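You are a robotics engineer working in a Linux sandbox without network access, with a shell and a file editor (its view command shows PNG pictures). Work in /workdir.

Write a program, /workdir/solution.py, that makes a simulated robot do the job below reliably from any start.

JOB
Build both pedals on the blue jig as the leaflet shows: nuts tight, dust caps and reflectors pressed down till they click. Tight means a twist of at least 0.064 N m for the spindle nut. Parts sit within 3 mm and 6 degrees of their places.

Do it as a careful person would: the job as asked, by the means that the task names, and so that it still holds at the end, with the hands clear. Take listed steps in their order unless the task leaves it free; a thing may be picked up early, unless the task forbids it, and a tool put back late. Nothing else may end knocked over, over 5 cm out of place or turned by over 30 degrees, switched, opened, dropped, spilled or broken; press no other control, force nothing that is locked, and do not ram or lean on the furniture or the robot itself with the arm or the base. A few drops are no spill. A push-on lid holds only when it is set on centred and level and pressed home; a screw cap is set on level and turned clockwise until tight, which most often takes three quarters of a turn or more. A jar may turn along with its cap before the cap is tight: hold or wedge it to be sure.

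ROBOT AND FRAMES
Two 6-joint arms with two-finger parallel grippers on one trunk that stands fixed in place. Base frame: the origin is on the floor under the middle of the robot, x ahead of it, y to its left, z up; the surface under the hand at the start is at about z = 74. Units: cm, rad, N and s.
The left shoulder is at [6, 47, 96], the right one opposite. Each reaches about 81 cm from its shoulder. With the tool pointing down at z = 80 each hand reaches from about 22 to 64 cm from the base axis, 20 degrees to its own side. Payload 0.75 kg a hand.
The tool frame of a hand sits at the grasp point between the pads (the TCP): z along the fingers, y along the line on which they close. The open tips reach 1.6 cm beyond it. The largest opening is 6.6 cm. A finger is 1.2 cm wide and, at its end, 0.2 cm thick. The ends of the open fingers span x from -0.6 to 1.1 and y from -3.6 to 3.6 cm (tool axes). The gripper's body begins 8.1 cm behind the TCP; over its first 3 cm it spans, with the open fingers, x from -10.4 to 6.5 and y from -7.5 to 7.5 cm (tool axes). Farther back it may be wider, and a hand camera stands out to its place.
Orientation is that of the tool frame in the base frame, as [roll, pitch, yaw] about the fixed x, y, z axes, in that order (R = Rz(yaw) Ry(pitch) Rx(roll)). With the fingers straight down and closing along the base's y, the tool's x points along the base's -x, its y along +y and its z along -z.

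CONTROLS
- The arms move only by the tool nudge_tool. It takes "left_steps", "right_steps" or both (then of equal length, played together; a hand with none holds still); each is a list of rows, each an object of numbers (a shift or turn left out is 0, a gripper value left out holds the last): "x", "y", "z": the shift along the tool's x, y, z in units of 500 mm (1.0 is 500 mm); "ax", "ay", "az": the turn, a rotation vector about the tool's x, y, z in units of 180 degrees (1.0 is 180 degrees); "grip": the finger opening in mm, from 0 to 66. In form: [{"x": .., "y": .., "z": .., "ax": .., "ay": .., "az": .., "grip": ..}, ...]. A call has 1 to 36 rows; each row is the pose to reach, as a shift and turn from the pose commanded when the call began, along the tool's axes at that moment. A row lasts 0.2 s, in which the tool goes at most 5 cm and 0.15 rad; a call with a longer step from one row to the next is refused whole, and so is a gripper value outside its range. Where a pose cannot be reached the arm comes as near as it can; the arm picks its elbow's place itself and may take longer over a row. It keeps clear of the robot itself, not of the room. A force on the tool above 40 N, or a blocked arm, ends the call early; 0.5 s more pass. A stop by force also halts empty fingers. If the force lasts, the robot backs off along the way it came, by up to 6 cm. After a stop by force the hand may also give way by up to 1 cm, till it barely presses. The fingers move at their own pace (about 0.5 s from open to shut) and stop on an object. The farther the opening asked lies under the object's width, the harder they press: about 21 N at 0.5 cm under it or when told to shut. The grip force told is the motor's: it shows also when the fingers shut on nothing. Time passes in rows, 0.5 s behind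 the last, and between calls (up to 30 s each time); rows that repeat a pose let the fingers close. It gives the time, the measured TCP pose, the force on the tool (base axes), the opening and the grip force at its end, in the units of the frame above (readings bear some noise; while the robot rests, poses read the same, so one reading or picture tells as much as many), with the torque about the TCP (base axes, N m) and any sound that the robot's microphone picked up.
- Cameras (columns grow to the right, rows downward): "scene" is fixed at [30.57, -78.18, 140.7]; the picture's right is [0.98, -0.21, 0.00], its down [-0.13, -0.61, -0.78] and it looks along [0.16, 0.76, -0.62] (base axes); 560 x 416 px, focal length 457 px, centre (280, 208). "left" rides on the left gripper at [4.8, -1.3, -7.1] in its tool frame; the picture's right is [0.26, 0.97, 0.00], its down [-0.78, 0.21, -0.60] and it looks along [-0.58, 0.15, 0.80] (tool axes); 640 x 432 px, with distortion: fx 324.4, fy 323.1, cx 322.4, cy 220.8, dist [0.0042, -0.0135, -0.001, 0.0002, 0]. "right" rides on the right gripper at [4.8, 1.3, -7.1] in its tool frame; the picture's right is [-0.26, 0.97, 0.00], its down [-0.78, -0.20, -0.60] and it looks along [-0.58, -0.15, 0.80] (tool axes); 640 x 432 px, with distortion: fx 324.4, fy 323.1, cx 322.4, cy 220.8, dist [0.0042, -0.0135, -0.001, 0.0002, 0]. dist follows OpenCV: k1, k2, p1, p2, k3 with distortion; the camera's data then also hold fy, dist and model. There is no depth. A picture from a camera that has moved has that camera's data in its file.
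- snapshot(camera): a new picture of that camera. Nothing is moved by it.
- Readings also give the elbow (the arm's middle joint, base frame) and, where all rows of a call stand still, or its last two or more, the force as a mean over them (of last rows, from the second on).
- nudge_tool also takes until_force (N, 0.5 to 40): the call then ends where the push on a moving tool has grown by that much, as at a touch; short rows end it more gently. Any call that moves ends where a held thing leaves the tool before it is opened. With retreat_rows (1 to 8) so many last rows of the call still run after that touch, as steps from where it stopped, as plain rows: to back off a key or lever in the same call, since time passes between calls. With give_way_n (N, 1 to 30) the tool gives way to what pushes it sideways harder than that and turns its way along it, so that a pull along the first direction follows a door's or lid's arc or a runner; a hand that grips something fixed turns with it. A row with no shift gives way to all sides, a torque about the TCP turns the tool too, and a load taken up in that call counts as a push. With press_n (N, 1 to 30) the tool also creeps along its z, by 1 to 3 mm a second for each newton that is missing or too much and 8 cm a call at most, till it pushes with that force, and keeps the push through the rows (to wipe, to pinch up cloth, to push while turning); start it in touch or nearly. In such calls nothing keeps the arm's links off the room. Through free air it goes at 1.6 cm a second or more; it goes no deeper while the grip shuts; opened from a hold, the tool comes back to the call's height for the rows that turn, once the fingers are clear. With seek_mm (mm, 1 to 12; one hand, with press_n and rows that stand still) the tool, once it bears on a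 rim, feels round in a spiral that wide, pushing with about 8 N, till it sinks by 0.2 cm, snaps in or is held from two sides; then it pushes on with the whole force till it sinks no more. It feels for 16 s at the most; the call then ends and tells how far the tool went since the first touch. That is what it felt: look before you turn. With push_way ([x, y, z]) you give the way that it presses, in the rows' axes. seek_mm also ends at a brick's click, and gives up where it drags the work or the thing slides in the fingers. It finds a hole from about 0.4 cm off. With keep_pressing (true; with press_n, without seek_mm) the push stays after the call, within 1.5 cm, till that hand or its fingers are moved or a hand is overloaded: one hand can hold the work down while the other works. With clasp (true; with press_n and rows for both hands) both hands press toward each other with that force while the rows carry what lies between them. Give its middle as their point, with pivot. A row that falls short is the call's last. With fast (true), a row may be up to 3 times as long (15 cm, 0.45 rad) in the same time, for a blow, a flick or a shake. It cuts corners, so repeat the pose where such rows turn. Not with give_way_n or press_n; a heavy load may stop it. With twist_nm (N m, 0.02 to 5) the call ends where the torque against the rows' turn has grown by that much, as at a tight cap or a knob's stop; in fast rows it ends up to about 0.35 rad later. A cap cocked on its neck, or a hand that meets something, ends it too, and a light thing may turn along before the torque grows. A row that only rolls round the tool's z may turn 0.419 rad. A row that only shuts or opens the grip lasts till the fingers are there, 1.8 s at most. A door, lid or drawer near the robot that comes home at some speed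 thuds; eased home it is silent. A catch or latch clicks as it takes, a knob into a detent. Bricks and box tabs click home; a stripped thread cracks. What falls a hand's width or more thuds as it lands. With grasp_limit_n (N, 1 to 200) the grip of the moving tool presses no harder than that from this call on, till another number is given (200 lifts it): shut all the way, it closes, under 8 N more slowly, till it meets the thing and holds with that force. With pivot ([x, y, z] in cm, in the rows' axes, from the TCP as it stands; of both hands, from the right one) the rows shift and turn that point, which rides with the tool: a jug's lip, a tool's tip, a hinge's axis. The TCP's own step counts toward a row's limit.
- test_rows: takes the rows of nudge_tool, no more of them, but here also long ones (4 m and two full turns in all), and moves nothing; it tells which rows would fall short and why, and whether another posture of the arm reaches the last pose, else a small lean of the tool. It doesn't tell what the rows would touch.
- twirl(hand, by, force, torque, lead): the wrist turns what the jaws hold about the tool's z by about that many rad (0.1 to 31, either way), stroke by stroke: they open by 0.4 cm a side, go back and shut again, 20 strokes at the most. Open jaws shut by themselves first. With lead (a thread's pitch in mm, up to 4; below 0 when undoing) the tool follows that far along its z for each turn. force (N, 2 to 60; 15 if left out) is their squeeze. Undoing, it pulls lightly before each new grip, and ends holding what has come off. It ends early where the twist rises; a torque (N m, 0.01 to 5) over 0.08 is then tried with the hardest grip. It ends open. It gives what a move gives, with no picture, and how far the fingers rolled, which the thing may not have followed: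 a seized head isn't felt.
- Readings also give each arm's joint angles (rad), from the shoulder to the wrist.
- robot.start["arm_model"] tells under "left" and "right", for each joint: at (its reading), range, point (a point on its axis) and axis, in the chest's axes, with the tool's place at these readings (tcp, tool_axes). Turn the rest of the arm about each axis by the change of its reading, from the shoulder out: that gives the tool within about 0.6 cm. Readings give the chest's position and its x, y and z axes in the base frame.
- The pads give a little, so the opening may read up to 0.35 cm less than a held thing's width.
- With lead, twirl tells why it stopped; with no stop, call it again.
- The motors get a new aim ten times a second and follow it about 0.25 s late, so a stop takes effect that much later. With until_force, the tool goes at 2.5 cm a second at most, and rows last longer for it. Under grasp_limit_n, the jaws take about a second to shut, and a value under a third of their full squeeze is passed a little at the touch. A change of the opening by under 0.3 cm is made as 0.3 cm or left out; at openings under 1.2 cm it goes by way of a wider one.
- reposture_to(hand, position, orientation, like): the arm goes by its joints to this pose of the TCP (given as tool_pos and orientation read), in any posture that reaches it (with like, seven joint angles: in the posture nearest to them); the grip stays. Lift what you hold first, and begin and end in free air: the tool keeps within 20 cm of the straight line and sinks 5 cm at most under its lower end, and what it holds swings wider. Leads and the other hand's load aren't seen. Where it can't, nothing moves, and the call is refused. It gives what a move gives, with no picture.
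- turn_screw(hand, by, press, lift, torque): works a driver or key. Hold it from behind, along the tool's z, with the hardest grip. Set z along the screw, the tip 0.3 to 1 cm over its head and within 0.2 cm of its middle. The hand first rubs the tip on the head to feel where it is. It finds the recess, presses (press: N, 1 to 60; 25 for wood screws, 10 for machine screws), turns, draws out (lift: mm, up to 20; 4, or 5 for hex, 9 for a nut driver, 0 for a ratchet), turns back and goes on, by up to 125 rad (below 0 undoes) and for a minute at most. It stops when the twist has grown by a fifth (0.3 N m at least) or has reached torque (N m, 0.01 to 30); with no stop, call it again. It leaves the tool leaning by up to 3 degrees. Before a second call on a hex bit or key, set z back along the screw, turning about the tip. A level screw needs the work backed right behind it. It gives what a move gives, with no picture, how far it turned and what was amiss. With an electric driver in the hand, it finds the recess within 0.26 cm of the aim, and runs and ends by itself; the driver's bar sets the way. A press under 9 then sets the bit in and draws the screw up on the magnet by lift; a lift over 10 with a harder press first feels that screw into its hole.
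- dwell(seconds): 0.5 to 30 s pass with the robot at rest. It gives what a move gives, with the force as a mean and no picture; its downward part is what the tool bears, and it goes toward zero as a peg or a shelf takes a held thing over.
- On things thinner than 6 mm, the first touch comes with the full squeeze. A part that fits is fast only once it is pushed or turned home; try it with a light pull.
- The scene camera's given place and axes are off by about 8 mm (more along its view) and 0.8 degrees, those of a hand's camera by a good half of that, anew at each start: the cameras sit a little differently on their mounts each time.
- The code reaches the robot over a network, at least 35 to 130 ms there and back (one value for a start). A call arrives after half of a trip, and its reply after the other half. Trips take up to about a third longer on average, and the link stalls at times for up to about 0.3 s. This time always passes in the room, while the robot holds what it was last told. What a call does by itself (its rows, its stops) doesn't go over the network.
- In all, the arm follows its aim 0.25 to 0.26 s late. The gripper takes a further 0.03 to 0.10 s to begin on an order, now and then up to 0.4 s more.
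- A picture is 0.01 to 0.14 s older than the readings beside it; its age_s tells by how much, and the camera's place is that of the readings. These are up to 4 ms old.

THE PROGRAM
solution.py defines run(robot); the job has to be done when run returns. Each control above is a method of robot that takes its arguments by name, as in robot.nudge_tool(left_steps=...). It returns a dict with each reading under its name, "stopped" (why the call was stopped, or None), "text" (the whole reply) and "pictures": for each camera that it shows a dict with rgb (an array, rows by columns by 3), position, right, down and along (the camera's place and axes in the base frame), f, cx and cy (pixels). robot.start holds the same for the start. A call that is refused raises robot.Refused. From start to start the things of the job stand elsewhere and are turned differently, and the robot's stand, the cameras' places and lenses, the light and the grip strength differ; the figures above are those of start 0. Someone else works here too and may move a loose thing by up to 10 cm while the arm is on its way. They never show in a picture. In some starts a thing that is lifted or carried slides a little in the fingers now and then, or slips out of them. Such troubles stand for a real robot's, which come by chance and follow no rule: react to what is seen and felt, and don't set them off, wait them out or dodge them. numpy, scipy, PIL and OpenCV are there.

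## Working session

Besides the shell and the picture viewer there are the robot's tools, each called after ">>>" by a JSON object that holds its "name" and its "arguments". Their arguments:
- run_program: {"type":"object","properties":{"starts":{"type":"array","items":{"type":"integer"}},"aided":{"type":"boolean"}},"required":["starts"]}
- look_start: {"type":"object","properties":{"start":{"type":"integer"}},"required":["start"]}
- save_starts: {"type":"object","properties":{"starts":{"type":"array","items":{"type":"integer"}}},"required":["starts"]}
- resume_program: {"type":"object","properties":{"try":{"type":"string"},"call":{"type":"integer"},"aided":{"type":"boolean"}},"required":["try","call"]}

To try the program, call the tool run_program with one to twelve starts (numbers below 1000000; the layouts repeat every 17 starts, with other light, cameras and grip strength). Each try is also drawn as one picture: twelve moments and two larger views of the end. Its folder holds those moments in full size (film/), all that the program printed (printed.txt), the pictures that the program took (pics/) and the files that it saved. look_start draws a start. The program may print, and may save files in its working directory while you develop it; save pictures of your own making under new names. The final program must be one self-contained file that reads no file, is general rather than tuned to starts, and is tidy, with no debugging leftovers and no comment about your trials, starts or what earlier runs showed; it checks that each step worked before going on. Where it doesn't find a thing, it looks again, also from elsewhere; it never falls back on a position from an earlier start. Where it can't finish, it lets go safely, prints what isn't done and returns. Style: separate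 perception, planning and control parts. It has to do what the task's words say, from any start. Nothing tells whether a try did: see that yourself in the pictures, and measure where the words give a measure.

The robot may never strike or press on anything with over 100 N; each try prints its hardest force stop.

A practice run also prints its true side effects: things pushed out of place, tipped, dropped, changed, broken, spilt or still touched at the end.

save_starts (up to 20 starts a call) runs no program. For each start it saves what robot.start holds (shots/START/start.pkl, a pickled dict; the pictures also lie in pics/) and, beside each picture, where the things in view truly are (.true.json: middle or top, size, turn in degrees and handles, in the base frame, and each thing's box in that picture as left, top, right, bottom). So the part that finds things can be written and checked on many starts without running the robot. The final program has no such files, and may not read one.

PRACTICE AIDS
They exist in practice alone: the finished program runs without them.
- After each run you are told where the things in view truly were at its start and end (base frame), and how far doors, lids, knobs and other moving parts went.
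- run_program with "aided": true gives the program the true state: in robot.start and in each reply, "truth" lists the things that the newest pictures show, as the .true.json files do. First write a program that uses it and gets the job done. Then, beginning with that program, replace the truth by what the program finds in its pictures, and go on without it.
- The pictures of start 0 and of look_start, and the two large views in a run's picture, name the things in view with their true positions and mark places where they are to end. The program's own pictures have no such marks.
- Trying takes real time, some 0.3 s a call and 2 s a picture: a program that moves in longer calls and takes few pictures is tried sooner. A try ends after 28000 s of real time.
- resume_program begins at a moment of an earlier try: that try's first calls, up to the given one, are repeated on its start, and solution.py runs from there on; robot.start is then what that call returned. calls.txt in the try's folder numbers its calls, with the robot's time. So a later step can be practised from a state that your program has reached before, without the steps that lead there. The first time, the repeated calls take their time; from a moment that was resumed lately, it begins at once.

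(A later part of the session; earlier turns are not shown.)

```bash
cd /workdir; cat src/p8_arm.py; sed -n 1,140p src/p5_hand.py
```

```text
# ======================================================================================
# Control: moving one soft arm
# ======================================================================================

class Arm:
    """Moves a hand. Every joint trails its command by its sag and friction, so the command leads it by that much."""

    STIFFNESS = np.array([60.0, 260.0, 285.0, 77.0, 120.0, 10.0])

    def __init__(self, robot, hand):
        self.robot, self.hand, self.kinematics = robot, hand, hand.kinematics
        self.command = hand.read_pose
        self.heading = np.zeros(6)
        self.learned = {-1: np.zeros(6), 1: np.zeros(6)}
        self.reply, self.clicks = {}, 0

    def _band(self, q, heading):
        """The lead at which each joint starts to move in its heading; for a heading of 0, its sag."""
        _, points, lines = self.kinematics.forward(q)
        centres = np.array([points[2] / 2, (points[2] + points[3]) / 2, points[3] + 8 * self.kinematics.sign * lines[5]])
        shoulder = np.sum(np.cross(centres, -EZ) @ lines[1]) * 0.088
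        elbow = np.sum(np.cross(centres[1:] - points[2], -EZ) @ lines[2]) * 0.088
        sag = np.array([0, -2.4 - 2.25 * shoulder, -1.6 * elbow, 0, -3.5, 0]) / 1000
        friction = np.array([3, 6.5 + abs(shoulder), 6, 0.5, 0.7, 1]) / 1000
        ahead, back = (1 + heading) / 2, (1 - heading) / 2
        return sag + heading * friction + ahead * self.learned[1] + back * self.learned[-1]

    def _send(self, commands, grip, options):
        """Plays joint commands as rows; tells whether the call ran to its end."""
        poses = [self.command]
        for q in commands:
            last, target = poses[-1], shifted(self.kinematics.forward(q)[0], self.hand.shoulder)
            count = max(1, math.ceil(steps_between(last, target, 4.8, 0.145)))
            poses += [blend(last, target, (k + 1) / count) for k in range(count)]
        for first in range(1, len(poses), 36):
            rows = []
            for target in poses[first:first + 36]:
                local = inverse(self.command) @ target
                values = np.concatenate([local[:3, 3] / 50, turn_vector(local[:3, :3]) / math.pi])
                rows.append(dict(zip(('x', 'y', 'z', 'ax', 'ay', 'az'), map(float, values))))
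                if grip is not None:
                    rows[-1]['grip'] = float(np.clip(10 * grip, 0, 66))
            self._take(self.robot.nudge_tool(**{self.hand.name + '_steps': rows}, **options), target)
            if self.reply['stopped'] or any('out of reach' in key for key in self.reply):
                self._take_up_command()
                return False
        return True

    def _take(self, reply, command):
        self.reply, self.command = reply, command
        self.clicks += any(word in str(reply.get('heard')) for word in ('snap', 'click'))
        self.hand.read(reply)

    def _take_up_command(self):
        """After a call that ended early the command is unknown, so it is set anew where the arm stands."""
        self.heading, self.command = np.zeros(6), self.hand.latest
        q = self.hand.joints + self._band(self.hand.joints, self.heading)
        target = shifted(self.kinematics.forward(q)[0], self.hand.shoulder)
        with contextlib.suppress(self.robot.Refused):
            self._take(self.robot.reposture_to(
                hand=self.hand.name, position=target[:3, 3].tolist(), like=np.insert(q, 2, 0.0).tolist(),
                orientation=Rotation.from_matrix(target[:3, :3]).as_euler('xyz').tolist()), target)

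    def follow(self, path, grip=None, rest=1, free=True, **options):
        """Takes the joints through a path of readings; in free air it learns from where they end."""
        start = previous = self.hand.joints
        commands = []
        for q in path:
            self.heading = np.where(np.abs(q - previous) > 2e-4, np.sign(q - previous), self.heading)
            commands.append(q + self._band(q, self.heading))
            previous = q
        done = self._send(commands + commands[-1:] * rest, grip, options)
        if done and free:
            miss = np.clip(previous - self.hand.joints, -0.01, 0.01) * ((self.hand.joints - start) * self.heading > 0.01)
            for way in (-1, 1):
                self.learned[way] += np.where(self.heading == way, miss * [0.1, 0.3, 0.1, 0.03, 0.05, 0.03], 0)
        return done

    @property
    def commanded(self):
        return self.kinematics.solve(shifted(self.command, -self.hand.shoulder))

    def move(self, target, step=2.5, **options):
        return self.follow(straight(self.hand, self.hand.tool.pose, target, step), **options)

    def grip(self, opening, rows=1, **options):
        """Opens or shuts the fingers while the arm keeps its command."""
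        return self._send([self.commanded] * rows, opening, options)

    def wait(self):
        self._take(self.robot.dwell(seconds=0.5), self.command)

    def edge(self, point, across, down=0.0):
        """One small step of a point of the tool, on top of the command. Waist and wrist take it across,
        since they have little friction; the whole arm takes it down."""
        q, command = self.hand.joints, self.commanded
        jacobian, shares = self.kinematics.jacobian(q, point), np.array([1, 0, 0.15, 0.4, 1, 0])
        columns = jacobian[:2] * shares
        step = columns.T @ np.linalg.solve(columns @ columns.T + np.eye(2), across) * shares
        if down:
            sink = np.linalg.solve(jacobian.T @ jacobian + 0.002 * np.eye(6), -down * jacobian[2])
            self.heading = np.sign(sink)
            slack = (self._band(q, self.heading) - (command - q))[1] * self.heading[1]
            step += sink + np.eye(6)[1] * max(slack - 0.004, 0) * self.heading[1]
        return self._send([command + step], None, {})

    def push(self, tool, point, way, forces):
        """With the tool about at a pose, pushes a point of it one way with each of some forces in turn."""
        q = self.hand.joints_for(tool)
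        torques = way @ self.kinematics.jacobian(q, point)[:3] / 100
        self.heading = np.sign(torques)
        return self._send([q + self._band(q, self.heading) + torques * force / self.STIFFNESS for force in forces], None, {})


# ======================================================================================
# Perception: where the hands truly are
# ======================================================================================

class Kinematics:
    """An arm's joints and its tool pose, from the shoulder. side is 1 on the left and -1 on the right."""

    UPPER, FORE, HAND = np.array([5.955, 0, 30]), 30.0, 19.973
    LOW = np.array([-2.9, -1.75, 0.42, -2.95, 0.1, -2.98])
    HIGH = np.array([2.9, 1.212, 3.0, 2.95, 2.12, 2.98])
    SPARE = np.array([0.1, 0.009, 0.08, 0.08, 0.05, 0.05])

    def __init__(self, side):
        self.sign = -side

    def forward(self, q):
        """The tool's pose, and a point on each joint's axis with that axis."""
        waist = rz(self.sign * q[0])
        elbow = waist @ ry(q[1]) @ self.UPPER
        forearm = waist @ ry(q[1] + q[2])
        wrist = elbow + self.FORE * forearm[:, 2]
        rolled = forearm @ rz(self.sign * q[3])
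        axes = rolled @ ry(q[4]) @ rz(self.sign * q[5])
        points = np.array([0 * EZ, 0 * EZ, elbow, wrist, wrist, wrist])
        lines = np.array([self.sign * EZ, waist[:, 1], waist[:, 1], self.sign * forearm[:, 2], rolled[:, 1],
                          self.sign * axes[:, 2]])
        return pose(wrist + self.HAND * axes[:, 2], axes), points, lines

    def jacobian(self, q, offset=(0, 0, 0)):
        """Shift and turn per joint of a point that rides on the tool."""
        tool, points, lines = self.forward(q)
        return np.vstack([np.cross(lines, apply(tool, offset) - points).T, lines.T])

    def solve(self, tool):
        """The joint angles, elbow up, that bring the tool to a pose, or to each of many, or stretch the arm toward it."""
        x, y, z = np.moveaxis(tool[..., :3, 3] - self.HAND * tool[..., :3, 2], -1, 0)
        upper, crank = math.hypot(*self.UPPER), math.atan2(self.UPPER[0], self.UPPER[2])
        bend = np.arccos(np.clip((x * x + y * y + z * z - upper ** 2 - self.FORE ** 2) / (2 * upper * self.FORE), -1, 1))
        waist = np.arctan2(y, x)
        lean = np.arctan2(np.hypot(x, y), z) - np.arctan2(self.FORE * np.sin(bend), upper + self.FORE * np.cos(bend))
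        (cw, cp), (sw, sp) = np.cos([waist, lean + bend]), np.sin([waist, lean + bend])
        forearm = np.array([[cw * cp, sw * cp, -sp], [-sw, cw, 0 * cw], [cw * sp, sw * sp, cp]])
        m = np.einsum('ij...,...jk->ik...', forearm, tool[..., :3, :3])
        return np.stack([self.sign * waist, lean - crank, bend + crank, self.sign * np.arctan2(m[1, 2], m[0, 2]),
                         np.arccos(np.clip(m[2, 2], -1, 1)), self.sign * np.arctan2(m[2, 1], -m[2, 0])], -1)

    def allows(self, q):
        return np.all((q > self.LOW) & (q < self.HIGH), axis=-1)

    def confine(self, q):
        return np.clip(q, self.LOW - self.SPARE, self.HIGH + self.SPARE)


class Links:
    """The joints' readings with their unknown offsets, as a frame of the belief."""

    def __init__(self, base, kinematics):
        self.parent, self.kinematics = base, kinematics
        self.reading, self.offsets = np.zeros(6), np.zeros(6)
        self.rows = base.belief.add(self, np.array([0.8, 0.8, 0.8, 2.0, 1.5, 4.0]) * DEG)

    def correct(self, delta):
        self.offsets = self.offsets + delta

    def placed(self, delta):
        above, jacobian = self.parent.placed(delta)
        tool, points, lines = self.kinematics.forward(self.reading + self.offsets + delta[self.rows])
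        lines = lines @ above[:3, :3].T
        jacobian[:, self.rows] = np.vstack([np.cross(apply(above, points), lines).T, lines.T])
        return above @ tool, jacobian

    @property
    def pose(self):
        return self.parent.pose @ self.kinematics.forward(self.reading + self.offsets)[0]


def camera_pose(picture):
    axes = np.column_stack([picture['right'], picture['down'], picture['along']])
    return pose(picture['position'], Rotation.from_matrix(axes).as_matrix())


class Hand:
    """The true tool, fingers and camera of one arm, as the readings and the pictures tell them."""

    SLACK = spread(0.05, 0.12)

    def __init__(self, belief, name, start):
        self.name, self.side = name, 1 if name == 'left' else -1
        self.kinematics = Kinematics(self.side)
        self.shoulder = np.array(start['arm_model'][name]['point'][1]) + start['chest position']
        self.links = Links(Frame(belief, None, pose(self.shoulder), spread(0.4, 0.4)), self.kinematics)
        self.flange = Frame(belief, self.links, pose(), spread(0.1, 0.2))
        self.tool = Frame(belief, self.flange, pose(), self.SLACK)
        self.mount = inverse(self._reading(start)) @ camera_pose(start['pictures'][name])
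        self.camera = Frame(belief, self.tool, self.mount, spread(0.4, 0.4))
        self.fingers = [Thing(belief, 'finger', finger_shape(s), self.tool, pose(), spread(0, 0)) for s in (-1, 1)]
        self.read_pose = self.latest = self._reading(start)
        self.gap, self.squeeze, self.force, self.torque = 0.0, 0.0, np.zeros(3), np.zeros(3)
        self.read(start)

    def _reading(self, reply):
        return pose(reply[self.name + '_tool_pos'], Rotation.from_euler('xyz', reply[self.name + '_orientation']).as_matrix())

    def read(self, reply):
        self.gap, self.squeeze = reply[self.name + '_finger_gap'], reply[self.name + '_gripper_force']
        self.force, self.torque = (np.array(reply[self.name + key], float) for key in ('_ft_force', '_torque'))
        self.latest = self._reading(reply)
        self.moved_to(self.latest, self.gap)

    def moved_to(self, reading, gap):
        """Takes a new reading; what the last pictures told about the slack fades with the way gone."""
        for finger, s in zip(self.fingers, (-1, 1)):
            finger.reset(self.tool, pose(EY * s * gap / 2), spread([0, 0.02, 0], 0))
        way = np.linalg.norm(reading[:3, 3] - self.read_pose[:3, 3]) / 25 + 0.002
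        way += np.linalg.norm(turn_vector(reading[:3, :3] @ self.read_pose[:3, :3].T))
        keep, tool = math.exp(-way), self.tool
        tool.local = pose(keep * tool.local[:3, 3], turn(keep * turn_vector(tool.local[:3, :3])))
        tool.belief.cov[tool.rows] *= keep
        tool.belief.cov[:, tool.rows] *= keep
        tool.loosen(self.SLACK * math.sqrt(1 - keep ** 2))
        self.read_pose = reading
        self.links.reading = self.kinematics.solve(shifted(reading, -self.shoulder))

    @property
    def joints(self):
        return self.links.reading

    def joints_for(self, tool):
        """The readings at which the true tool has a pose."""
        local = inverse(self.links.parent.pose) @ tool @ inverse(self.flange.local @ self.tool.local)
        return self.kinematics.solve(local) - self.links.offsets

    def tool_at(self, joints):
        local = self.kinematics.forward(joints + self.links.offsets)[0]
        return self.links.parent.pose @ local @ self.flange.local @ self.tool.local

    def reaches(self, tool):
        return self.kinematics.allows(self.joints_for(tool))
```

```bash
cd /workdir; for s in 183 187 189; do echo == $s; grep -n -E "MISHAP|heard|DRAG|FIND|leads|spot " runs/054_start$s/log.txt | grep -v "#27 spot" | grep -v snap | cut -c1-190 | head -n 22; done; ls runs/054_start183 runs/054_start183/film
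```

```text
== 183
222:#290 spot True body free [63.3  9.9 78.4] tilt 0 yaw 124 [(290, 'body 0.70/271')]
268:#337 spot True body free [68.9 -3.8 78.3] tilt 0 yaw 126 [(337, 'body 0.83/481')]
281:#355 MISHAP the body has left the fingers
284:#356 FIND body lost [68.7 -3.7 81.2] tilt 1 yaw 126
288:#365 leads [array([71.7,  0.2, 75.2])]
292:#374 spot True body free [71.5  0.1 75.2] tilt 91 yaw 105 [(368, 'body 0.86/435'), (372, 'body 0.95/458'), (374, 'body 0.94/471')]
293:#374 MISHAP the body lies out of reach
294:#374 MISHAP the body lies out of reach
295:#374 MISHAP the body lies out of reach
296:#374 MISHAP the body lies out of reach
297:#374 MISHAP the body lies out of reach
298:#374 MISHAP the body lies out of reach
299:#374 MISHAP the body lies out of reach
300:#374 MISHAP the body lies out of reach
301:#374 MISHAP the body lies out of reach
302:#374 MISHAP the body lies out of reach
303:#374 MISHAP the body lies out of reach
304:#374 MISHAP the body lies out of reach
305:#374 MISHAP the body lies out of reach
306:#374 MISHAP no grasp takes the body to its place
309:#374 FIND body lost [71.5  0.1 75.2] tilt 91 yaw 105
313:#383 leads [array([71.7,  0.2, 75.2])]
== 187
226:#294 spot True body free [55.2 38.2 79.8] tilt 0 yaw 14 [(294, 'body 0.85/366')]
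264:#333 spot True body free [43.3 -5.1 78.4] tilt 0 yaw 62 [(333, 'body 0.76/303')]
1115:#1116 spot True cap free [44.9 44.2 75. ] tilt 0 yaw -30 [(1116, 'cap 0.95/109')]
1132:#1129 heard thud
1133:#1130 MISHAP the cap has left the fingers
1136:#1130 FIND cap lost [48.4 39.1 90.7] tilt 5 yaw -22
1137:#1130 MISHAP neither hand gets there
1139:#1132 MISHAP neither hand gets there
1141:#1134 MISHAP neither hand gets there
1143:#1137 leads []
1156:#1163 leads [array([ 53.3, -11.8,  75.7])]
1157:#1163 MISHAP neither hand gets there
1159:#1165 MISHAP neither hand gets there
1161:#1168 MISHAP neither hand gets there
1163:#1170 spot False cap lost [ 53.3 -11.8  75.7] tilt 26 yaw -61 [(1165, 'cap 0.15/73'), (1168, 'cap 0.16/72'), (1170, 'cap 0.17/73')]
1164:#1170 MISHAP the cap was not found
1167:#1170 FIND cap lost [48.4 39.1 77. ] tilt 0 yaw 0
1168:#1170 MISHAP neither hand gets there
1170:#1173 MISHAP neither hand gets there
1172:#1175 MISHAP neither hand gets there
1174:#1177 leads []
1187:#1203 leads [array([52.7, 12.9, 75.5])]
== 189
12:#30 spot True cap free [65.5  7.3 75. ] tilt 0 yaw -140 [(30, 'cap 0.88/22')]
33:#53 spot True cap free [48.3 47.5 75. ] tilt 0 yaw 180 [(53, 'cap 0.97/102')]
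251:#345 spot True body free [48.7 10.3 78.4] tilt 0 yaw -74 [(345, 'body 0.72/232')]
297:#395 spot True body free [39.6 -9.8 78.4] tilt 1 yaw -147 [(395, 'body 0.73/432')]
517:#583 MISHAP the washer is not in its place
526:#589 FIND washer lost [54.  -5.7 86.8] tilt 0 yaw 100
530:#598 leads [array([58.3, -2.2, 74.5]), array([56.2, 12. , 76.1]), array([58.2,  9.1, 74.6])]
531:#598 MISHAP neither hand gets there
532:#598 MISHAP neither hand gets there
534:#601 MISHAP neither hand gets there
535:#601 MISHAP neither hand gets there
537:#604 MISHAP neither hand gets there
538:#604 MISHAP neither hand gets there
540:#606 spot False washer lost [58.3 -2.2 74.5] tilt 131 yaw 49 [(601, 'washe 0.27/31'), (604, 'tray 0.92/152'), (606, 'washe 0.25/21')]
541:#606 MISHAP neither hand gets there
543:#609 MISHAP neither hand gets there
545:#611 MISHAP neither hand gets there
547:#613 spot False washer lost [56.2 12.  76.1] tilt 104 yaw -59 [(609, 'washe 0.28/43'), (611, 'washe 0.38/6'), (613, 'washe 0.43/40')]
548:#613 MISHAP neither hand gets there
550:#615 MISHAP neither hand gets there
552:#617 MISHAP neither hand gets there
554:#619 spot False washer lost [58.2  9.1 74.6] tilt 110 yaw -155 [(615, 'washe 0.17/27'), (617, 'washe 0.29/16'), (619, 'washe 0.28/19')]
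runs/054_start183:
calls.pkl
calls.txt
ck
film
film.png
log.txt
pics
printed.txt
solution.py
v

runs/054_start183/film:
00_0s.png
01_80s.png
02_118s.png
03_184s.png
04_262s.png
05_408s.png
06_573s.png
07_883s.png
08_1063s.png
09_1309s.png
10_1529s.png
11_1846s.png
```

```bash
cd /workdir; cat src/p7_plan.py
```

```text
# ======================================================================================
# Planning: how parts are held and where they go
# ======================================================================================

def tool_axes(azimuth, lean):
    """Fingers that lean from straight down toward an azimuth. The camera rides below them and sees
    the work from the side; with a lean under zero it rides above them and sees the work from the top."""
    return rz(azimuth + math.pi * (lean < 0)) @ ry(math.pi - lean)


PAD = np.array([(x, 0, FINGER_TIP - back) for back in np.arange(0, 3, 0.04)
                for x in np.arange(-0.17 - 0.35 * back, 0.83 + 0.11 * back, 0.04)])


def pad_point(axes, depth):
    """The middle of the pads at a depth over their lowest corner, in the tool's frame."""
    heights = PAD @ axes[2]
    return PAD[np.abs(heights - heights.min() - depth) < 0.04].mean(0)


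def pad_pose(point, axes, depth):
    return pose(point - axes @ pad_point(axes, depth), axes)


# The tool's pose on a part, the point held, the turn that the closing fingers give the part, and the ways
# in which the hand may come: from 0, along the fingers, to 1, straight down.
Grasp = collections.namedtuple('Grasp', 'tool point width opening skew cost ways')


def grasps(point, width, opening, depth, leans, azimuths=(0,), skews=(0,), about=EZ, cost=0.0):
    """Grasps of a point from many ways, in degrees; with no depth, by the very ends of the fingers.
    They are skewed about z for a part that stands, and about x for one that lies."""
    result = []
    for lean, sign, azimuth, skew in itertools.product(leans, (1, -1), azimuths, skews):
        vector = rz(azimuth * DEG) @ about * skew * DEG
        axes = turn(vector) @ tool_axes(azimuth * DEG, sign * lean * DEG)
        pad = pad_point(axes * np.sign(90 - lean), depth) if depth else np.array([0.3, 0, 1.2])
        result.append(Grasp(pose(point - axes @ pad, axes), np.array(point, float), width, opening, vector,
                            cost + (skew / 14) ** 2, (0, 0.5, 1) if depth else (0,)))
    return result


# The grasps with a cost are for parts that stand awkwardly or have fallen over.
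LEANS, SKEWS = (26, 33, 40, 47, 54), (0, 10, -10, 20, -20)
GRASPS = {
    'spindle': (grasps((0, 0, 4.2), 1.12, 3.0, 1.15, (35, 42, 49, 55), range(0, 180, 10))
                + grasps((0, 0, 4.2), 1.12, 2.6, None, range(45, 136, 15), range(0, 180, 20), cost=3)
                + grasps((0, 0, 7.5), 0.9, 2.2, None, range(45, 136, 15), range(0, 180, 20), cost=5)
                + grasps((0, 0, 4.6), 1.1, 4.0, None, (45, 60, 120, 135), range(0, 180, 20), (25, -25, 45, -45), EX, cost=5)),
    'seal': grasps((0, 0, 0.15), 2.1, 3.4, 0.55, LEANS),
    'inner bearing': grasps((0, 0, 0.25), 2.14, 3.4, 0.65, LEANS),
    'outer bearing': grasps((0, 0, 0.25), 1.62, 3.0, 0.5, LEANS),
    'washer': grasps((0, 0, 0.1), 1.6, 3.0, 0.45, LEANS),
    'nut': (grasps((0, 0, 0.3), 1.3, 2.8, 0.5, LEANS, (30,), SKEWS)
            + grasps((0, 0, 0.3), 1.4, 2.8, None, (40, 50, 60, 75, 90, 110), cost=8)),
    'cap': (grasps((0, 0, 1.1), 2.58, 4.0, 0.7, (*LEANS, 61, 68, 126, 133, 140))
            + grasps((0, 0, 1.5), 2.58, 3.8, 0.5, range(38, 54, 2), (0, 5), cost=2)),
    'reflector': (grasps((0, 0, 3.2), 0.42, 2.4, 0.6, (24, 30, 36, 42, 48), (90,))
                  + grasps((0, 0, 3.2), 1.28, 3.6, None, (35, 45, 60, 90, 120, 135, 145), (0,), (0, 25, -25, 45, -45), EX, cost=12)),
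    'body': (grasps((0, 0, 8.0), 2.04, 4.5, 1.1, (12, *LEANS, 61), skews=SKEWS)
             + grasps((2.6, 0, 7.9), 1.98, 4.5, 0.9, (*LEANS, 61), (0, 180), SKEWS, cost=2)
             + grasps((0, 0, 8.65), 2.06, 3.4, 0.22, (40, 47, 54, 61, 68), range(40, 150, 10), cost=4)
             + grasps((0, 0, 5.7), 1.82, 3.2, None, (58, 64, 70), (90,), cost=7)
             + grasps((0, 0, 2.9), 1.82, 3.2, None, (90, 110, 122), (90,), cost=9)
             + grasps((0, 0, 0.2), 2.56, 3.8, None, (112, 125, 140), (70, 90, 110), cost=9)
             + grasps((2.6, 0, 1.1), 1.98, 4.0, None, (125, 135, 145), (0, 180), (0, 15, -15), cost=5)
             + grasps((-3.7, 0, 4.5), 1.98, 4.8, None, (45, 60, 90, 120, 135), (0,), (0, 25, -25), EX, cost=9))}
GRIP_LIMITS = {'seal': 8, 'cap': 22}

# The heights of a part's foot where it meets what takes it, where it is surely in, where it is let go
# and where it then rests; how far off centre it may be; the lean that shows the work best, and the
# cost of leaning the other way.
Fit = collections.namedtuple('Fit', 'entry deep release seat snug lean other_way')
FITS = {
    'spindle': Fit(1.9, 0.45, 0.05, 0.0, 0.3, 35, 4),
    'seal': Fit(SPINDLE_LENGTH, 4.0, 2.9, 2.35, 0.4, 33, 4),
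    'inner bearing': Fit(SPINDLE_LENGTH, 4.2, 3.15, 2.65, 0.4, 33, 4),
    'body': Fit(SPINDLE_LENGTH, 2.98, 2.7, 2.65, 0.4, 36, 1),
    'outer bearing': Fit(SPINDLE_LENGTH, 12.3, 11.85, 10.97, 0.15, -33, 12),
    'washer': Fit(SPINDLE_LENGTH, 12.3, 11.95, 11.45, 0.15, -33, 12),
    'nut': Fit(SPINDLE_LENGTH, 12.75, 11.9, 12.45, 0.1, -33, 12),
    'cap': Fit(SPINDLE_LENGTH, 11.36, 10.9, 11.25, 0.1, -33, 3),
    'reflector': Fit(FRAME_TOP, 6.6, 6.0, 2.6, 0.35, 33, 30)}

# The parts that click: the height of their foot once they have, and the hardest push to give them.
Snap = collections.namedtuple('Snap', 'home force')
SNAPS = {'cap': Snap(11.1, 56), 'reflector': Snap(2.4, 40)}


class Place:
    """Where a part of a kind belongs on a pedal; reflectors have one at each end of the body."""

    def __init__(self, pedal, kind, part, end=0):
        self.pedal, self.kind, self.part, self.end, self.fit = pedal, kind, part, end, FITS[kind]
        self.yaws = np.arange(0, {'body': 180, 'nut': 60}.get(kind, 1), 10) * DEG
        self.clicked, self.wrench, self.done = False, None, False

    def __str__(self):
        return f"the {'left' if self.pedal.side > 0 else 'right'} pedal's {self.kind}"

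    @property
    def base(self):
        return self.pedal.body if self.end else self.pedal.sway

    @property
    def outward(self):
        """The way in which a reflector's channel is open; nothing for other places."""
        return self.end * self.base.pose[:3, 0]

    def local(self, height, yaw=0.0):
        return pose((self.end * CHANNEL_X, 0, height), rz(yaw))

    def pose(self, height, yaw=0.0):
        return self.base.pose @ self.local(height, yaw)

    def yaw_of(self, part_pose):
        return math.atan2(*(inverse(self.base.pose) @ part_pose)[1::-1, 0])

    def take(self, yaw):
        """From now on the part is expected at rest in this place."""
        doubt = spread(0.01, [0.1, 0.1, 0]) if self.kind == 'spindle' else spread([0.03, 0.03, 0.06], [0.4, 0.4, 3])
        self.part.reset(self.base, self.local(SNAPS[self.kind].home if self.clicked else self.fit.seat, yaw), doubt)
        self.part.state = 'built'


# ======================================================================================
# Planning: reach, room and ways
# ======================================================================================

def gripper_points(side):
    """Points on the gripper's bar, housing and cameras, in the tool's frame."""
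    def prism(half, corners):
        return np.array([(x, y, z) for y in (-half, half) for x, z in corners], float), 'black'

    return Shape([box((-3.2, 2.9), 7.6, (-11.1, -8.1), 'black'), box(3, 4, (-23, -11.1), 'black'),
                  prism(2.3, ((-10.5, -9.4), (-6.4, -11.3), (-11.7, -12), (-7.6, -13.9))),
                  prism(2, ((-7, -11.5), (-7.6, -13.9), (-2.5, -11.5), (-2.5, -15))),
                  box((3.9, 6.5), (-1.3 * side - 1.2, -1.3 * side + 1.2), (-9.3, -6.7), 'black')]).surface(1.1)


GRIPPER = {side: gripper_points(side) for side in (1, -1)}
FINGER = finger_shape(1).surface(0.7)
STAND_FRONT, STAND_TOP = 18.0, 85.0
STAND_OFF = 7.0
LIFT = 2.6
RUN_UP = 14 * DEG


@functools.cache
def load_points(kind):
    return SHAPES[kind].surface(0.9)


def raised(tools, height):
    """One pose or many, moved up."""
    result = np.array(tools)
    result[..., 2, 3] += height
    return result


def backed(tools, way):
    """One pose of the tool or many, drawn back along the fingers."""
    return tools @ pose(-way * EZ)


def approach(tool, way, share):
    """The pose that lies a share of the stand-off before a grasp, on one of its ways."""
    return shifted(tool, share * (STAND_OFF - 2 * way) * unit(way * EZ - (1 - way) * tool[:3, 2]))


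def push_pose(body_pose, angle, way, end, axes):
    """The tool's pose at which shut fingertips touch one end of a body that has turned by an angle, to turn it on one way."""
    frame = body_pose @ pose(axes=rz(angle))
    ahead = frame[:3, 1] * end * way
    tips = np.vstack([(PAD + np.outer(0.18 + 0.43 * (FINGER_TIP - PAD[:, 2]), EY)) * [1, side, 1] for side in (1, -1)]) @ axes.T
    tips = tips[tips[:, 2] < tips[:, 2].min() + 0.65]
    middle = np.array([*tips[:, :2].mean(0), tips[:, 2].min()])
    contact = apply(frame, (4.0 * end, -0.99 * end * way, FRAME_TOP - 0.65))
    return pose(contact - middle - ahead * ((tips - middle) @ ahead).max(), axes)


def blend(start, end, share):
    """The pose that lies a share of the way from start to end."""
    rotation = turn(share * turn_vector(end[:3, :3] @ start[:3, :3].T)) @ start[:3, :3]
    return pose(start[:3, 3] + share * (end[:3, 3] - start[:3, 3]), rotation)


def steps_between(start, end, shift, angle):
    """How many steps of a shift and an angle at most lie between two poses, as a fraction."""
    far = np.linalg.norm(end[:3, 3] - start[:3, 3]) / shift
    return max(far, np.linalg.norm(turn_vector(end[:3, :3] @ start[:3, :3].T)) / angle)


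def misgiving(tool, failures):
    """The cost of a pose of the tool for being like some at which it has failed."""
    return sum(6 / (1 + steps_between(tool, failed, 1.0, 0.2) ** 4) for failed in failures)


def straight(hand, start, end, step):
    """Joint readings along the straight way of the true tool from one pose to another."""
    count = max(1, math.ceil(steps_between(start, end, step, step * 0.045)))
    return [hand.kinematics.confine(hand.joints_for(blend(start, end, (k + 1) / count))) for k in range(count)]


def paced(hand, corners, step):
    """Joint readings through others, with even steps of the tool that start and end gently."""
    fine = np.vstack([np.linspace(a, b, math.ceil(np.abs(b - a).max() / 0.06) + 2)[:-1]
                      for a, b in zip(corners, corners[1:])] + [corners[-1]])
    tools = [hand.tool_at(q) for q in fine]
    way = np.cumsum([0] + [steps_between(a, b, step, 0.135) + 1e-9 for a, b in zip(tools, tools[1:])])
    count = math.ceil(way[-1]) + 1
    steps = np.minimum(1, np.minimum(np.arange(count) + 1, count - np.arange(count)) / 2)
    marks = np.cumsum(steps) * way[-1] / steps.sum()
    return list(np.column_stack([np.interp(marks, way, column) for column in fine.T]))


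# The first leg of a part's way: who takes it how, where it goes, and whether that is its place.
Leg = collections.namedtuple('Leg', 'cost hand grasp target final')


class Planner:
    """Weighs poses by how easily an arm reaches them and how much room they leave."""

    REGRASP = 9.0

    def __init__(self, scene):
        self.scene = scene

    @staticmethod
    def strain(hand, runs):
        """The cost of holding each run of tool poses (poses by runs): a stretched arm or straight wrist is unsteady."""
        q = hand.joints_for(np.asarray(runs))
        cost = (0.89 / np.maximum(q[..., 2], 0.1)) ** 5 + (0.25 / np.maximum(q[..., 4], 0.01)) ** 2
        cost += np.sum((np.maximum(np.abs(q[..., 3:]) - [1.4, 1.75, 2.5], 0) / [0.7, 0.2, 0.35]) ** 2, axis=-1)
        cost += (np.maximum(q[..., 1] - 1.16, 0) / 0.03) ** 2
        smooth = np.abs(np.diff(q, axis=0)).max(axis=(0, -1), initial=0) < 1.4
        return np.where(hand.kinematics.allows(q).all(0) & smooth, (cost.max(0) + cost[0]) / 2, np.inf)

    @staticmethod
    def _points(hand, tool, gap, load):
        """Points on the gripper with the forearm, and on the fingers with their load.
        Wide open fingers are only for looking, so the space between them counts as theirs."""
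        elbow, wrist = hand.kinematics.forward(hand.joints_for(tool))[1][2:4] + hand.shoulder
        forearm = np.linspace(wrist, elbow, 12)[:, None] + 4.5 * np.vstack([np.eye(3), -np.eye(3)])
        halves = (gap / 2, gap / 4, 0) if gap > 6 else (gap / 2,)
        tips = [(FINGER + half * EY) * [1, side, 1] for half in halves for side in (1, -1)]
        tips += [apply(load.local, load_points(load.name))] if load else []
        return np.vstack([apply(tool, GRIPPER[hand.side]), *forearm]), apply(tool, np.vstack(tips))

    def room(self, hand, tool, gap, load=None, skip=()):
        """How far the gripper, and how far the fingers with their load, stay from everything else."""
        bulk, tips = self._points(hand, tool, gap, load)
        points = np.vstack([bulk, tips])
        free = np.concatenate([bulk[:, 2], tips[:, 2] + 0.5]) - self.scene.floor
        free = np.minimum(free, np.maximum(points[:, 0] - STAND_FRONT, points[:, 2] - STAND_TOP))
        for thing in self.scene.things:
            if thing not in skip and thing.parent is not hand.tool:
                local = apply(inverse(thing.pose), points)
                near = np.linalg.norm(local - thing.shape.middle, axis=1) < thing.shape.radius + 3
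                if near.any():
                    free[near] = np.minimum(free[near], thing.shape.distance(local[near]))
        return free[:len(bulk)].min(), free[len(bulk):].min()

    def apart(self, hand, tool):
        """How far an arm stays from the other one as that stands now."""
        other = self.scene.other(hand)
        return cdist(*(np.vstack(self._points(one, at, one.gap, None))[::5] for one, at in ((hand, tool), (other, other.tool.pose)))).min()

    def crowding(self, hand, tools, gap, skip=()):
        """The cost of the least room at some poses."""
        cost = 0.0
        for tool in tools:
            bulk, tips = self.room(hand, tool, gap, skip=skip)
            if bulk < 0.3 or tips < -0.1:
                return np.inf
            cost = max(cost, (max(1.6 - bulk, 0) / 0.5) ** 2 + (max(0.5 - tips, 0) / 0.3) ** 2)
        return cost

    def choose(self, runs, costs, gap, hands=None, skip=()):
        """The cost, hand and index of the best of many runs of tool poses (poses by runs)."""
        hands, runs, best = hands or self.scene.hands, np.asarray(runs), (np.inf, None, None)
        totals = np.array([self.strain(hand, runs) + costs for hand in hands])
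        for h, k in zip(*np.unravel_index(np.argsort(totals, axis=None)[:300], totals.shape)):
            if totals[h, k] >= best[0] - 0.2:
                break
            total = totals[h, k] + self.crowding(hands[h], runs[:, k], gap, skip)
            best = (total, hands[h], k) if total < best[0] else best
        if best[1] is None:
            raise Mishap('neither hand gets there')
        return best
< truncated lines 291-311 >
..., end, height, gap, load) if height else end for end in (clear, target))
            rise = [hand.joints, *straight(hand, start, clear, 2), *straight(hand, clear, first, 2)]
            drop = [hand.joints_for(last), *straight(hand, last, target, 2)]
            legs = ((rise, 3.0), ([rise[-1], drop[0]], 4.2), (drop, 3.0))
            path = [q for corners, step in legs if np.abs(corners[-1] - corners[0]).max() > 0.004
                    for q in paced(hand, corners, step)] or drop[-1:]
            margin, toll = 0.0, 0.015 * max(height - 80, 0)
            for tool in map(hand.tool_at, path):
                need = min(2.2, *(room + 0.25 * np.linalg.norm(tool[:3, 3] - at) for at, room in ends))
                margin = min(margin, room_at(tool) - need)
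                if margin - toll < best[0]:
                    break
            best = max(best, (margin - toll, path), key=lambda pair: pair[0])
            if margin == 0:
                break
        if best[0] < -1.9:
            raise Mishap('no free way leads there')
        return best[1]

    def vantage(self, point, distance, sight=-EZ, hands=None):
        """A hand and a pose from which its camera sees a point, about along a line of sight, and from farther away
        where there is little room. It keeps away from the other hand if that holds a part."""
        axes = [tool_axes(azimuth * DEG, lean * DEG) for azimuth in range(-120, 121, 12) for lean in range(-59, 45, 8)]
        options = []
        for farther, hand in itertools.product((0, 4, 8), hands or self.scene.hands):
            if any(option[0] < farther for option in options):
                break
            cameras = np.array([pose(axes=one) for one in axes]) @ hand.mount
            tools = np.array([pose(point - (distance + farther) * camera[:3, 2] - camera[:3, 3], one) for camera, one in zip(cameras, axes)])
            costs = 30 * (1 - cameras[:, :3, 2] @ unit(sight)) + 0.3 * np.abs(hand.joints_for(tools) - hand.joints).max(1) + farther
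            if any(part.holder is self.scene.other(hand) for part in self.scene.parts):
                costs += [np.inf if self.apart(hand, tool) < 8 else 0 for tool in tools]
            with contextlib.suppress(Mishap):
                cost, _, k = self.choose([tools, raised(tools, -1)], costs, 8.0, [hand])
                options.append((cost, hand, tools[k]))
        if not options:
            raise Mishap('neither hand gets a view there')
        return min(options, key=lambda option: option[0])[1:]

    def fingertips(self, part, point, depth, gap, turns=(0,), costs=lambda azimuth: 0):
        """The cost, hand and tool's axes for working on a part at a point with the pads, while the tool makes some turns."""
        attitudes = [(azimuth * DEG, lean * DEG) for azimuth in range(-110, 111, 5) for lean in (-44, -36, -28, 22, 30, 37, 44, 51)]
        runs = [[pad_pose(point, tool_axes(azimuth + by, lean), depth) for azimuth, lean in attitudes] for by in turns]
        totals = [((lean - 30 * DEG * np.sign(lean)) / 0.3) ** 2 + 4 * (lean < 0) + costs(azimuth) + misgiving(tool, part.failures)
                  for (azimuth, lean), tool in zip(attitudes, runs[0])]
        cost, hand, k = self.choose([*runs, backed(np.array(runs[0]), 4)], totals, gap, skip=[part])
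        return cost, hand, tool_axes(*attitudes[k])

    def pressing(self, place):
        """The cost, hand and tool's axes for pressing a part home. On a reflector the fingers lean along its width."""
        part = place.part
        width = math.atan2(part.pose[1, 1], part.pose[0, 1])
        return self.fingertips(part, part.top + 0.4 * EZ, 0.02, 0,
                               costs=lambda azimuth: abs(place.end) * (wrap(azimuth - width, math.pi) / 0.4) ** 2)

    def sweep(self, body, by):
        """A hand, an end of the body and the tool's axes for pushing the body round by an angle."""
        options = [(end, tool_axes(azimuth * DEG, lean * DEG)) for end in (1, -1) for azimuth in range(-105, 106, 15)
                   for lean in (-38, -25, 15, 30, 43)]
        angles = np.linspace(-RUN_UP * np.sign(by), by, 4)
        runs = np.array([[push_pose(body.pose, angle, np.sign(by), *option) for option in options] for angle in angles])
        riding = [thing for thing in self.scene.things if body in (thing, thing.parent)]
        _, hand, k = self.choose([raised(runs[0], 3), *runs], 0, 0, skip=riding)
        return hand, *options[k]

    def touches(self, part):
        """The costs, hands and poses with which shut fingertips get onto a loose part, the best first."""
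        points, found = apply(part.pose, load_points(part.name)), []
        for share, hand in itertools.product((0, 0.75, -0.75), self.scene.hands):
            spot = part.centre + share * part.shape.radius * part.axis
            spot[2] = points[np.linalg.norm((points - spot)[:, :2], axis=1) < 1.4, 2].max(initial=TABLE)
            tools = np.array([pad_pose(spot, tool_axes(azimuth * DEG, lean * DEG) @ rz(roll * DEG), 0.02)
                              for azimuth in range(-110, 111, 10) for lean in (-44, 20, 44, 60) for roll in (0, 45, -45, 90, -90)])
            costs = self.strain(hand, [tools, raised(tools, 3)]) + np.abs(tools[:, 2, 1]) + abs(share)
            found += [(cost + misgiving(tool, part.failures) + self.crowding(hand, [tool, raised(tool, 3)], 0, [part]), hand, tool)
                      for cost, tool in zip(costs, tools) if cost < 15]
        return sorted((touch for touch in found if touch[0] < np.inf), key=lambda touch: touch[0])

    def dragging(self, part):
        """The cost, hand, pose of the tool and shift for dragging a loose part into the open."""
        def clearance(points, limit):
            return min(thing.shape.distance(apply(inverse(thing.pose), points), limit).min()
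                       for thing in self.scene.things if thing is not part)

        def cramp(shift):
            end = part.centre + shift
            low, high = clearance(points + shift + EZ, 3.0), clearance([end + 9 * EZ], 12.0)
            return (3 - low) ** 2 + 0.1 * (12 - high) ** 2 + 0.15 * abs(end[0] - 40) + 0.1 * np.linalg.norm(shift)

        points, touches, shares = apply(part.pose, load_points(part.name)), self.touches(part)[:12], np.linspace(0.1, 1, 10)
        least = min(clearance(points + 0.3 * EZ, 3.0), 0.25) - 0.1
        for shift in sorted((far * rz(angle * DEG)[:, 0] for far in (4, 8, 12) for angle in range(0, 360, 15)), key=cramp):
            if all(clearance(points + share * shift + 0.3 * EZ, 3.0) > least for share in shares):
                for cost, hand, tool in touches:
                    run = [shifted(tool, share * shift) for share in shares[1::2]] + [shifted(tool, shift + 3 * EZ)]
                    if all(map(hand.reaches, run)) and (room := self.crowding(hand, run, 0, [part])) < np.inf:
                        return cost + room + cramp(shift), hand, tool, shift
        raise Mishap(f'the {part.name} lies out of reach')

    def _rests(self, part):
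        """Poses in which a part may be set down on clear spots of the table. A body that has fallen over
        may be laid down, and a spindle keeps the side up that is up now."""
        ways = RESTS[part.name] + (LANDINGS['body'][:2] if part.name == 'body' and part.axis[2] < 0.5 else [])
        if part.name == 'spindle':
            ways = [axes @ rz(math.atan2(part.pose[2, 1], -part.pose[2, 0])) for axes in ways]
        grid = np.array([(x, y, TABLE + 0.3) for x in np.arange(29.0, 52) for y in np.arange(-54.0, 55)])
        reach = max(part.shape.radius, 2.0) + 2.5
        for thing in self.scene.things:
            if thing is not part:
                grid = grid[thing.shape.distance(apply(inverse(thing.pose), grid), reach) >= reach]
        spots = {tuple(grid[np.argmin(np.linalg.norm(grid[:, :2] - wish, axis=1)), :2])
                 for wish in ((34, 0), (41, 0), (38, 9), (38, -9), (48, 48), (48, -48)) if len(grid)}
        return [resting(part.shape, rz(yaw) @ axes, np.array([*spot, TABLE])) for spot in sorted(spots) for axes in ways
                for yaw in np.arange(0, 360 if abs(axes[2, 2]) < 0.5 else PERIODS.get(part.name, 1), 20) * DEG]

    def parking(self, part):
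        """The pose on the table in which a held part is set down most easily; if need be, just as it hangs."""
        rests = self._rests(part)
        low = part.pose[2, 3] - apply(part.pose, part.shape.points)[:, 2].min()
        hanging = [pose((*rest[:2, 3], TABLE + low), part.pose[:3, :3]) for rest in rests[::3]]
        tools = np.reshape(rests + hanging, (-1, 4, 4)) @ inverse(part.local)
        costs = (np.arccos(np.clip(-tools[:, 2, 2], -1, 1)) / 0.7) ** 4 + 30 * (np.arange(len(tools)) >= len(rests))
        return (rests + hanging)[self.choose([raised(tools, 0.5), raised(tools, LIFT)], costs, part.grasp.opening, [part.holder])[2]]

    def grasp_pose(self, part_pose, grasp, share=0.0):
        """The tool's pose for a grasp, raised where the fingertips would dig into what lies under the part;
        or the pose a share of the stand-off before that."""
        tool = part_pose @ grasp.tool
        level = self.scene.level_at(apply(part_pose, [grasp.point]))[0]
        return approach(raised(tool, max(0, level + 0.06 - apply(tool, PAD)[:, 2].min())), grasp.ways[0], share)

    def plan(self, place, detour=None):
        """The first leg of the best way to bring a part to its place. With a detour the part is set down
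        in between; if that is left open, only where it pays. A leg of infinite cost means there is no way."""
        leg = self._search(place, self._rests(place.part) if detour else [], detour)
        if detour is None and leg.cost > self.REGRASP + 5:
            leg = self._search(place, self._rests(place.part), detour)
        return leg

    def _search(self, place, rests, detour):
        """Finds the cheapest chain of grasps over a part's poses; room is only checked along chains that look best."""
        part, fit, hands = place.part, place.fit, self.scene.hands
        holds = GRASPS[part.name] + ([part.grasp._replace(tool=inverse(part.local))] if part.state == 'held' else [])
        spins = np.array([pose(axes=rz(yaw * DEG)) for yaw in range(0, 360, PERIODS.get(part.name, 10))])
        poses, stops = np.array([part.pose, *rests, *(place.pose(fit.release + 0.4, yaw) for yaw in place.yaws)]), len(rests) + 1
        tools = poses[:, None, None] @ (spins @ np.array([hold.tool for hold in holds])[:, None])
        rises = np.where(np.arange(len(poses)) < stops, LIFT, fit.entry + 0.8 - fit.release)

        tilt, slope = np.arccos(np.clip(-tools[..., 2, 2], -1, 1)) / DEG, np.abs(tools[..., 2, 1])
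        attitude = (np.maximum(tilt - 45, 0) / 15) ** 2 + (slope / 0.2) ** 2
        attitude[stops:] = ((tilt[stops:] - abs(fit.lean)) / 14) ** 2 + fit.other_way * (tools[stops:, ..., 2, 0] * fit.lean > 0)
        attitude[stops:] += (part.name == 'body') * np.abs(place.yaws - math.pi / 2)[:, None, None]
        attitude[stops:] += 40 * (tools[stops:, ..., :3, 2] @ place.outward > 0.3)
        attitude[1:stops] += self.REGRASP
        usable = (tilt < 74) & (slope < 0.45)
        cost = np.full((len(hands), *usable.shape), np.inf)
        some = tools[usable]
        for h, hand in enumerate(hands):
            runs = [backed(some, STAND_OFF), some, raised(some, rises[np.nonzero(usable)[0]])]
            cost[h][usable] = self.strain(hand, runs[1:]) + attitude[usable] + np.minimum(0.1 * self.strain(hand, runs[:2]), 4)
        checked, fitted = np.zeros(cost.shape, bool), {}
        if part.state == 'held':
            cost[:, 0], checked[:, 0] = np.inf, True
            cost[hands.index(part.holder), 0, -1, 0] = 0

        for _ in range(600):
            chain, total = self._cheapest(cost, stops, np.array([hold.cost for hold in holds]), detour)
            fresh = [index for index in chain if not checked[index]]
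            if not fresh:
                break
            for h, p, g, s in fresh:
                tool = self.grasp_pose(poses[p] @ spins[s], holds[g]) if p < stops else tools[p, g, s]
                extra, fitted[h, p, g, s] = self._access(hands[h], tool, rises[p], holds[g], p == 0, part)
                cost[h, p, g, s] += extra
                checked[h, p, g, s] = True
        if fresh or not chain:
            return Leg(np.inf, None, None, None, False)
        (h, _, g, s), (_, p, _, t) = chain[:2]
        grasp = fitted.get(chain[0], holds[g])
        grasp = grasp._replace(tool=spins[s] @ grasp.tool, point=apply(spins[s], grasp.point), skew=apply(spins[s], grasp.skew))
        return Leg(total, hands[h], grasp, tools[p, g, t] @ inverse(grasp.tool), p >= stops)

    def _access(self, hand, tool, rise, grasp, taking, part):
        """The cost of the room at a grasp, over it and on the best way to it or from it; and the grasp with that way.
        A grasp like one that has failed costs more. Where things stand close beside a loose part, the fingers open less."""
        toll, opening = 0.0, grasp.opening
        if taking and part.parent is None:
            toll, opening = min((extra + (max(0.6 - self.room(hand, raised(tool, 0.55), gap, skip=[part])[1], 0) / 0.15) ** 2, gap)
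                                for extra, gap in ((0, opening), (1.5, grasp.width + 0.9 + 3 * np.linalg.norm(grasp.skew))))
        toll += taking * misgiving(tool, part.failures)
        gap, best = opening - 0.4 * (not taking), (np.inf, 0)
        least = self.crowding(hand, [tool, raised(tool, rise / 2), raised(tool, rise)], gap, [part])
        for way in grasp.ways if taking else (0,):
            run = [approach(tool, way, share) for share in (0.5, 1)]
            if least + 2 * way < best[0] and hand.reaches(run[1]):
                best = min(best, (max(least, self.crowding(hand, run, gap, [part])) + 2 * way, way))
        return best[0] + toll, grasp._replace(opening=opening, ways=best[1:])

    @staticmethod
    def _cheapest(cost, stops, grasp_costs, detour):
        """The indices (hand, pose, grasp, spin) of takes and puts from the first pose to a pose beyond stops, and their cost."""
        def onward(end=None):
            return (least + value[:, None])[:, 1:end].min(1, initial=np.inf) + grasp_costs

        least, value = cost.min(3), np.where(np.arange(cost.shape[1]) < stops, np.inf, 0)
        for _ in range(2 * (stops > 1)):
            value[:stops] = (least[:, :stops] + onward()[:, None]).min(axis=(0, 2))
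        end = stops if detour else None
        total, chain, p = (least[:, 0] + onward(end)).min(), [], 0
        while p < stops and np.isfinite(total) and len(chain) < 8:
            h, g = np.unravel_index(np.argmin(least[:, p] + onward(end)), least[:, p].shape)
            following = 1 + np.argmin((least[h, :, g] + value)[1:end])
            chain += [(h, at, g, np.argmin(cost[h, at, g])) for at in (p, following)]
            p, end = following, None
        return chain, total
```

View /workdir/runs/054_start187/film.png

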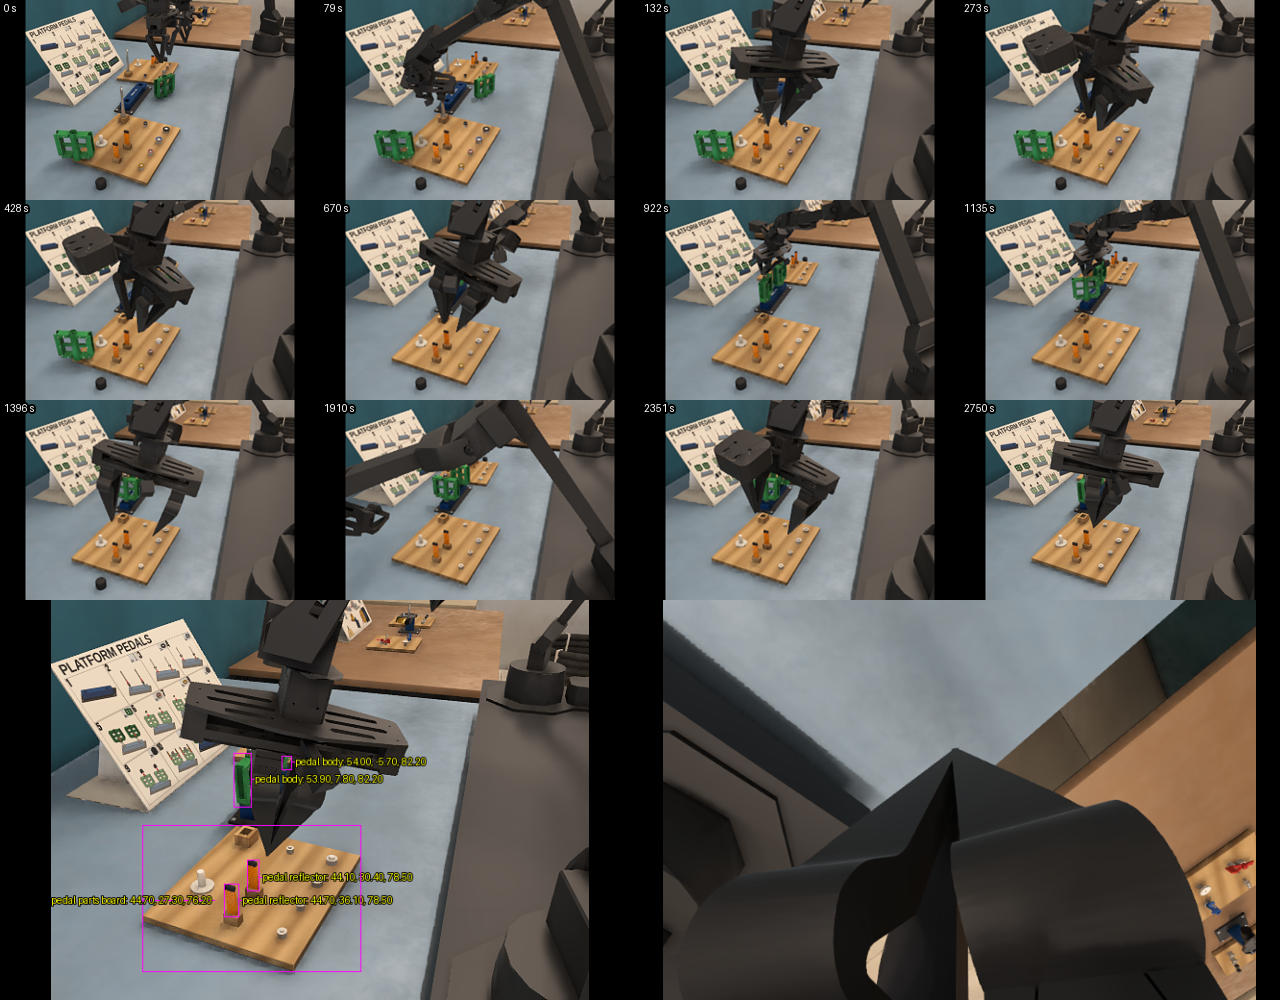

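```bash
cd /workdir; sed -n 1125,1156p runs/054_start187/log.txt | cut -c1-150; ls runs/054_start187/v | grep jpg | sort -n | awk -F. '$1>1128 && $1<1165' | tr '\n' ' '; python dev/vs.py 054_start187 4 0.6 $(ls runs/054_start187/v | grep jpg | sort -n | awk -F. '$1>1128 && $1<1165 {print "r"$1}')
```

```text
#1125   settled [-0.55 -0.37  0.65] F [-0.7 -0.6  1.8]
#1126   grip 0 gap 2.5 N 19.8 Fz 4.0 tz 0.04
#1128   track cap 0.91/176 (array([-0.53, -0.  ,  1.88]), array([-118.9 ,   99.51,  -35.37]))
#1128   look left tray 0.94/223
#1128 plan 0.3 left final pt [0.  0.  1.1] skew 0 way 0 az -110 lean -35 at [45.2 44.5 78.5] -> az -60 lean -33 at [53.4  8.3 88.3]
#1128 INSERT left
#1129 STOP stopped in row 9 (left hand): the held thing left the tool; the commanded pose is now the measured one
#1129 heard thud
#1130 MISHAP the cap has left the fingers
#1130 PRINT Mishap: the cap has left the fingers.
#1130 == BUILD the left pedal's cap t=1700 cpu=339
#1130 FIND cap lost [48.4 39.1 90.7] tilt 5 yaw -22
#1130 MISHAP neither hand gets there
#1132   look left jig 0.88/39 tray 0.96/366
#1132 MISHAP neither hand gets there
#1134   look left tray 0.94/276
#1134 MISHAP neither hand gets there
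#1137   look left tray 0.96/368
#1137 leads []
#1139   look left tray 0.95/350
#1141   look left jig 0.88/267 tray 0.96/328
#1143   look left jig 0.90/584 tray 0.97/111 tray 0.90/51
#1145   look left jig 0.86/1099 tray 0.97/90 tray 0.92/251
#1147   look left jig 0.89/827 tray 0.96/176 tray 0.86/38
#1149   look left jig 0.85/413 tray 0.93/157
#1152   look right tray 0.86/214
#1154   look right jig 0.85/373 tray 0.95/313
#1156   look right jig 0.78/811 tray 0.95/59 tray 0.95/82
#1159   look right jig 0.87/774 tray 0.92/233
#1161   look right jig 0.90/90 tray 0.95/349
#1163   look right tray 0.95/265
#1163 leads [array([ 53.3, -11.8,  75.7])]
1132.jpg 1134.jpg 1137.jpg 1139.jpg 1141.jpg 1143.jpg 1145.jpg 1147.jpg 1149.jpg 1152.jpg 1154.jpg 1156.jpg 1159.jpg 1161.jpg 1163.jpg 
```

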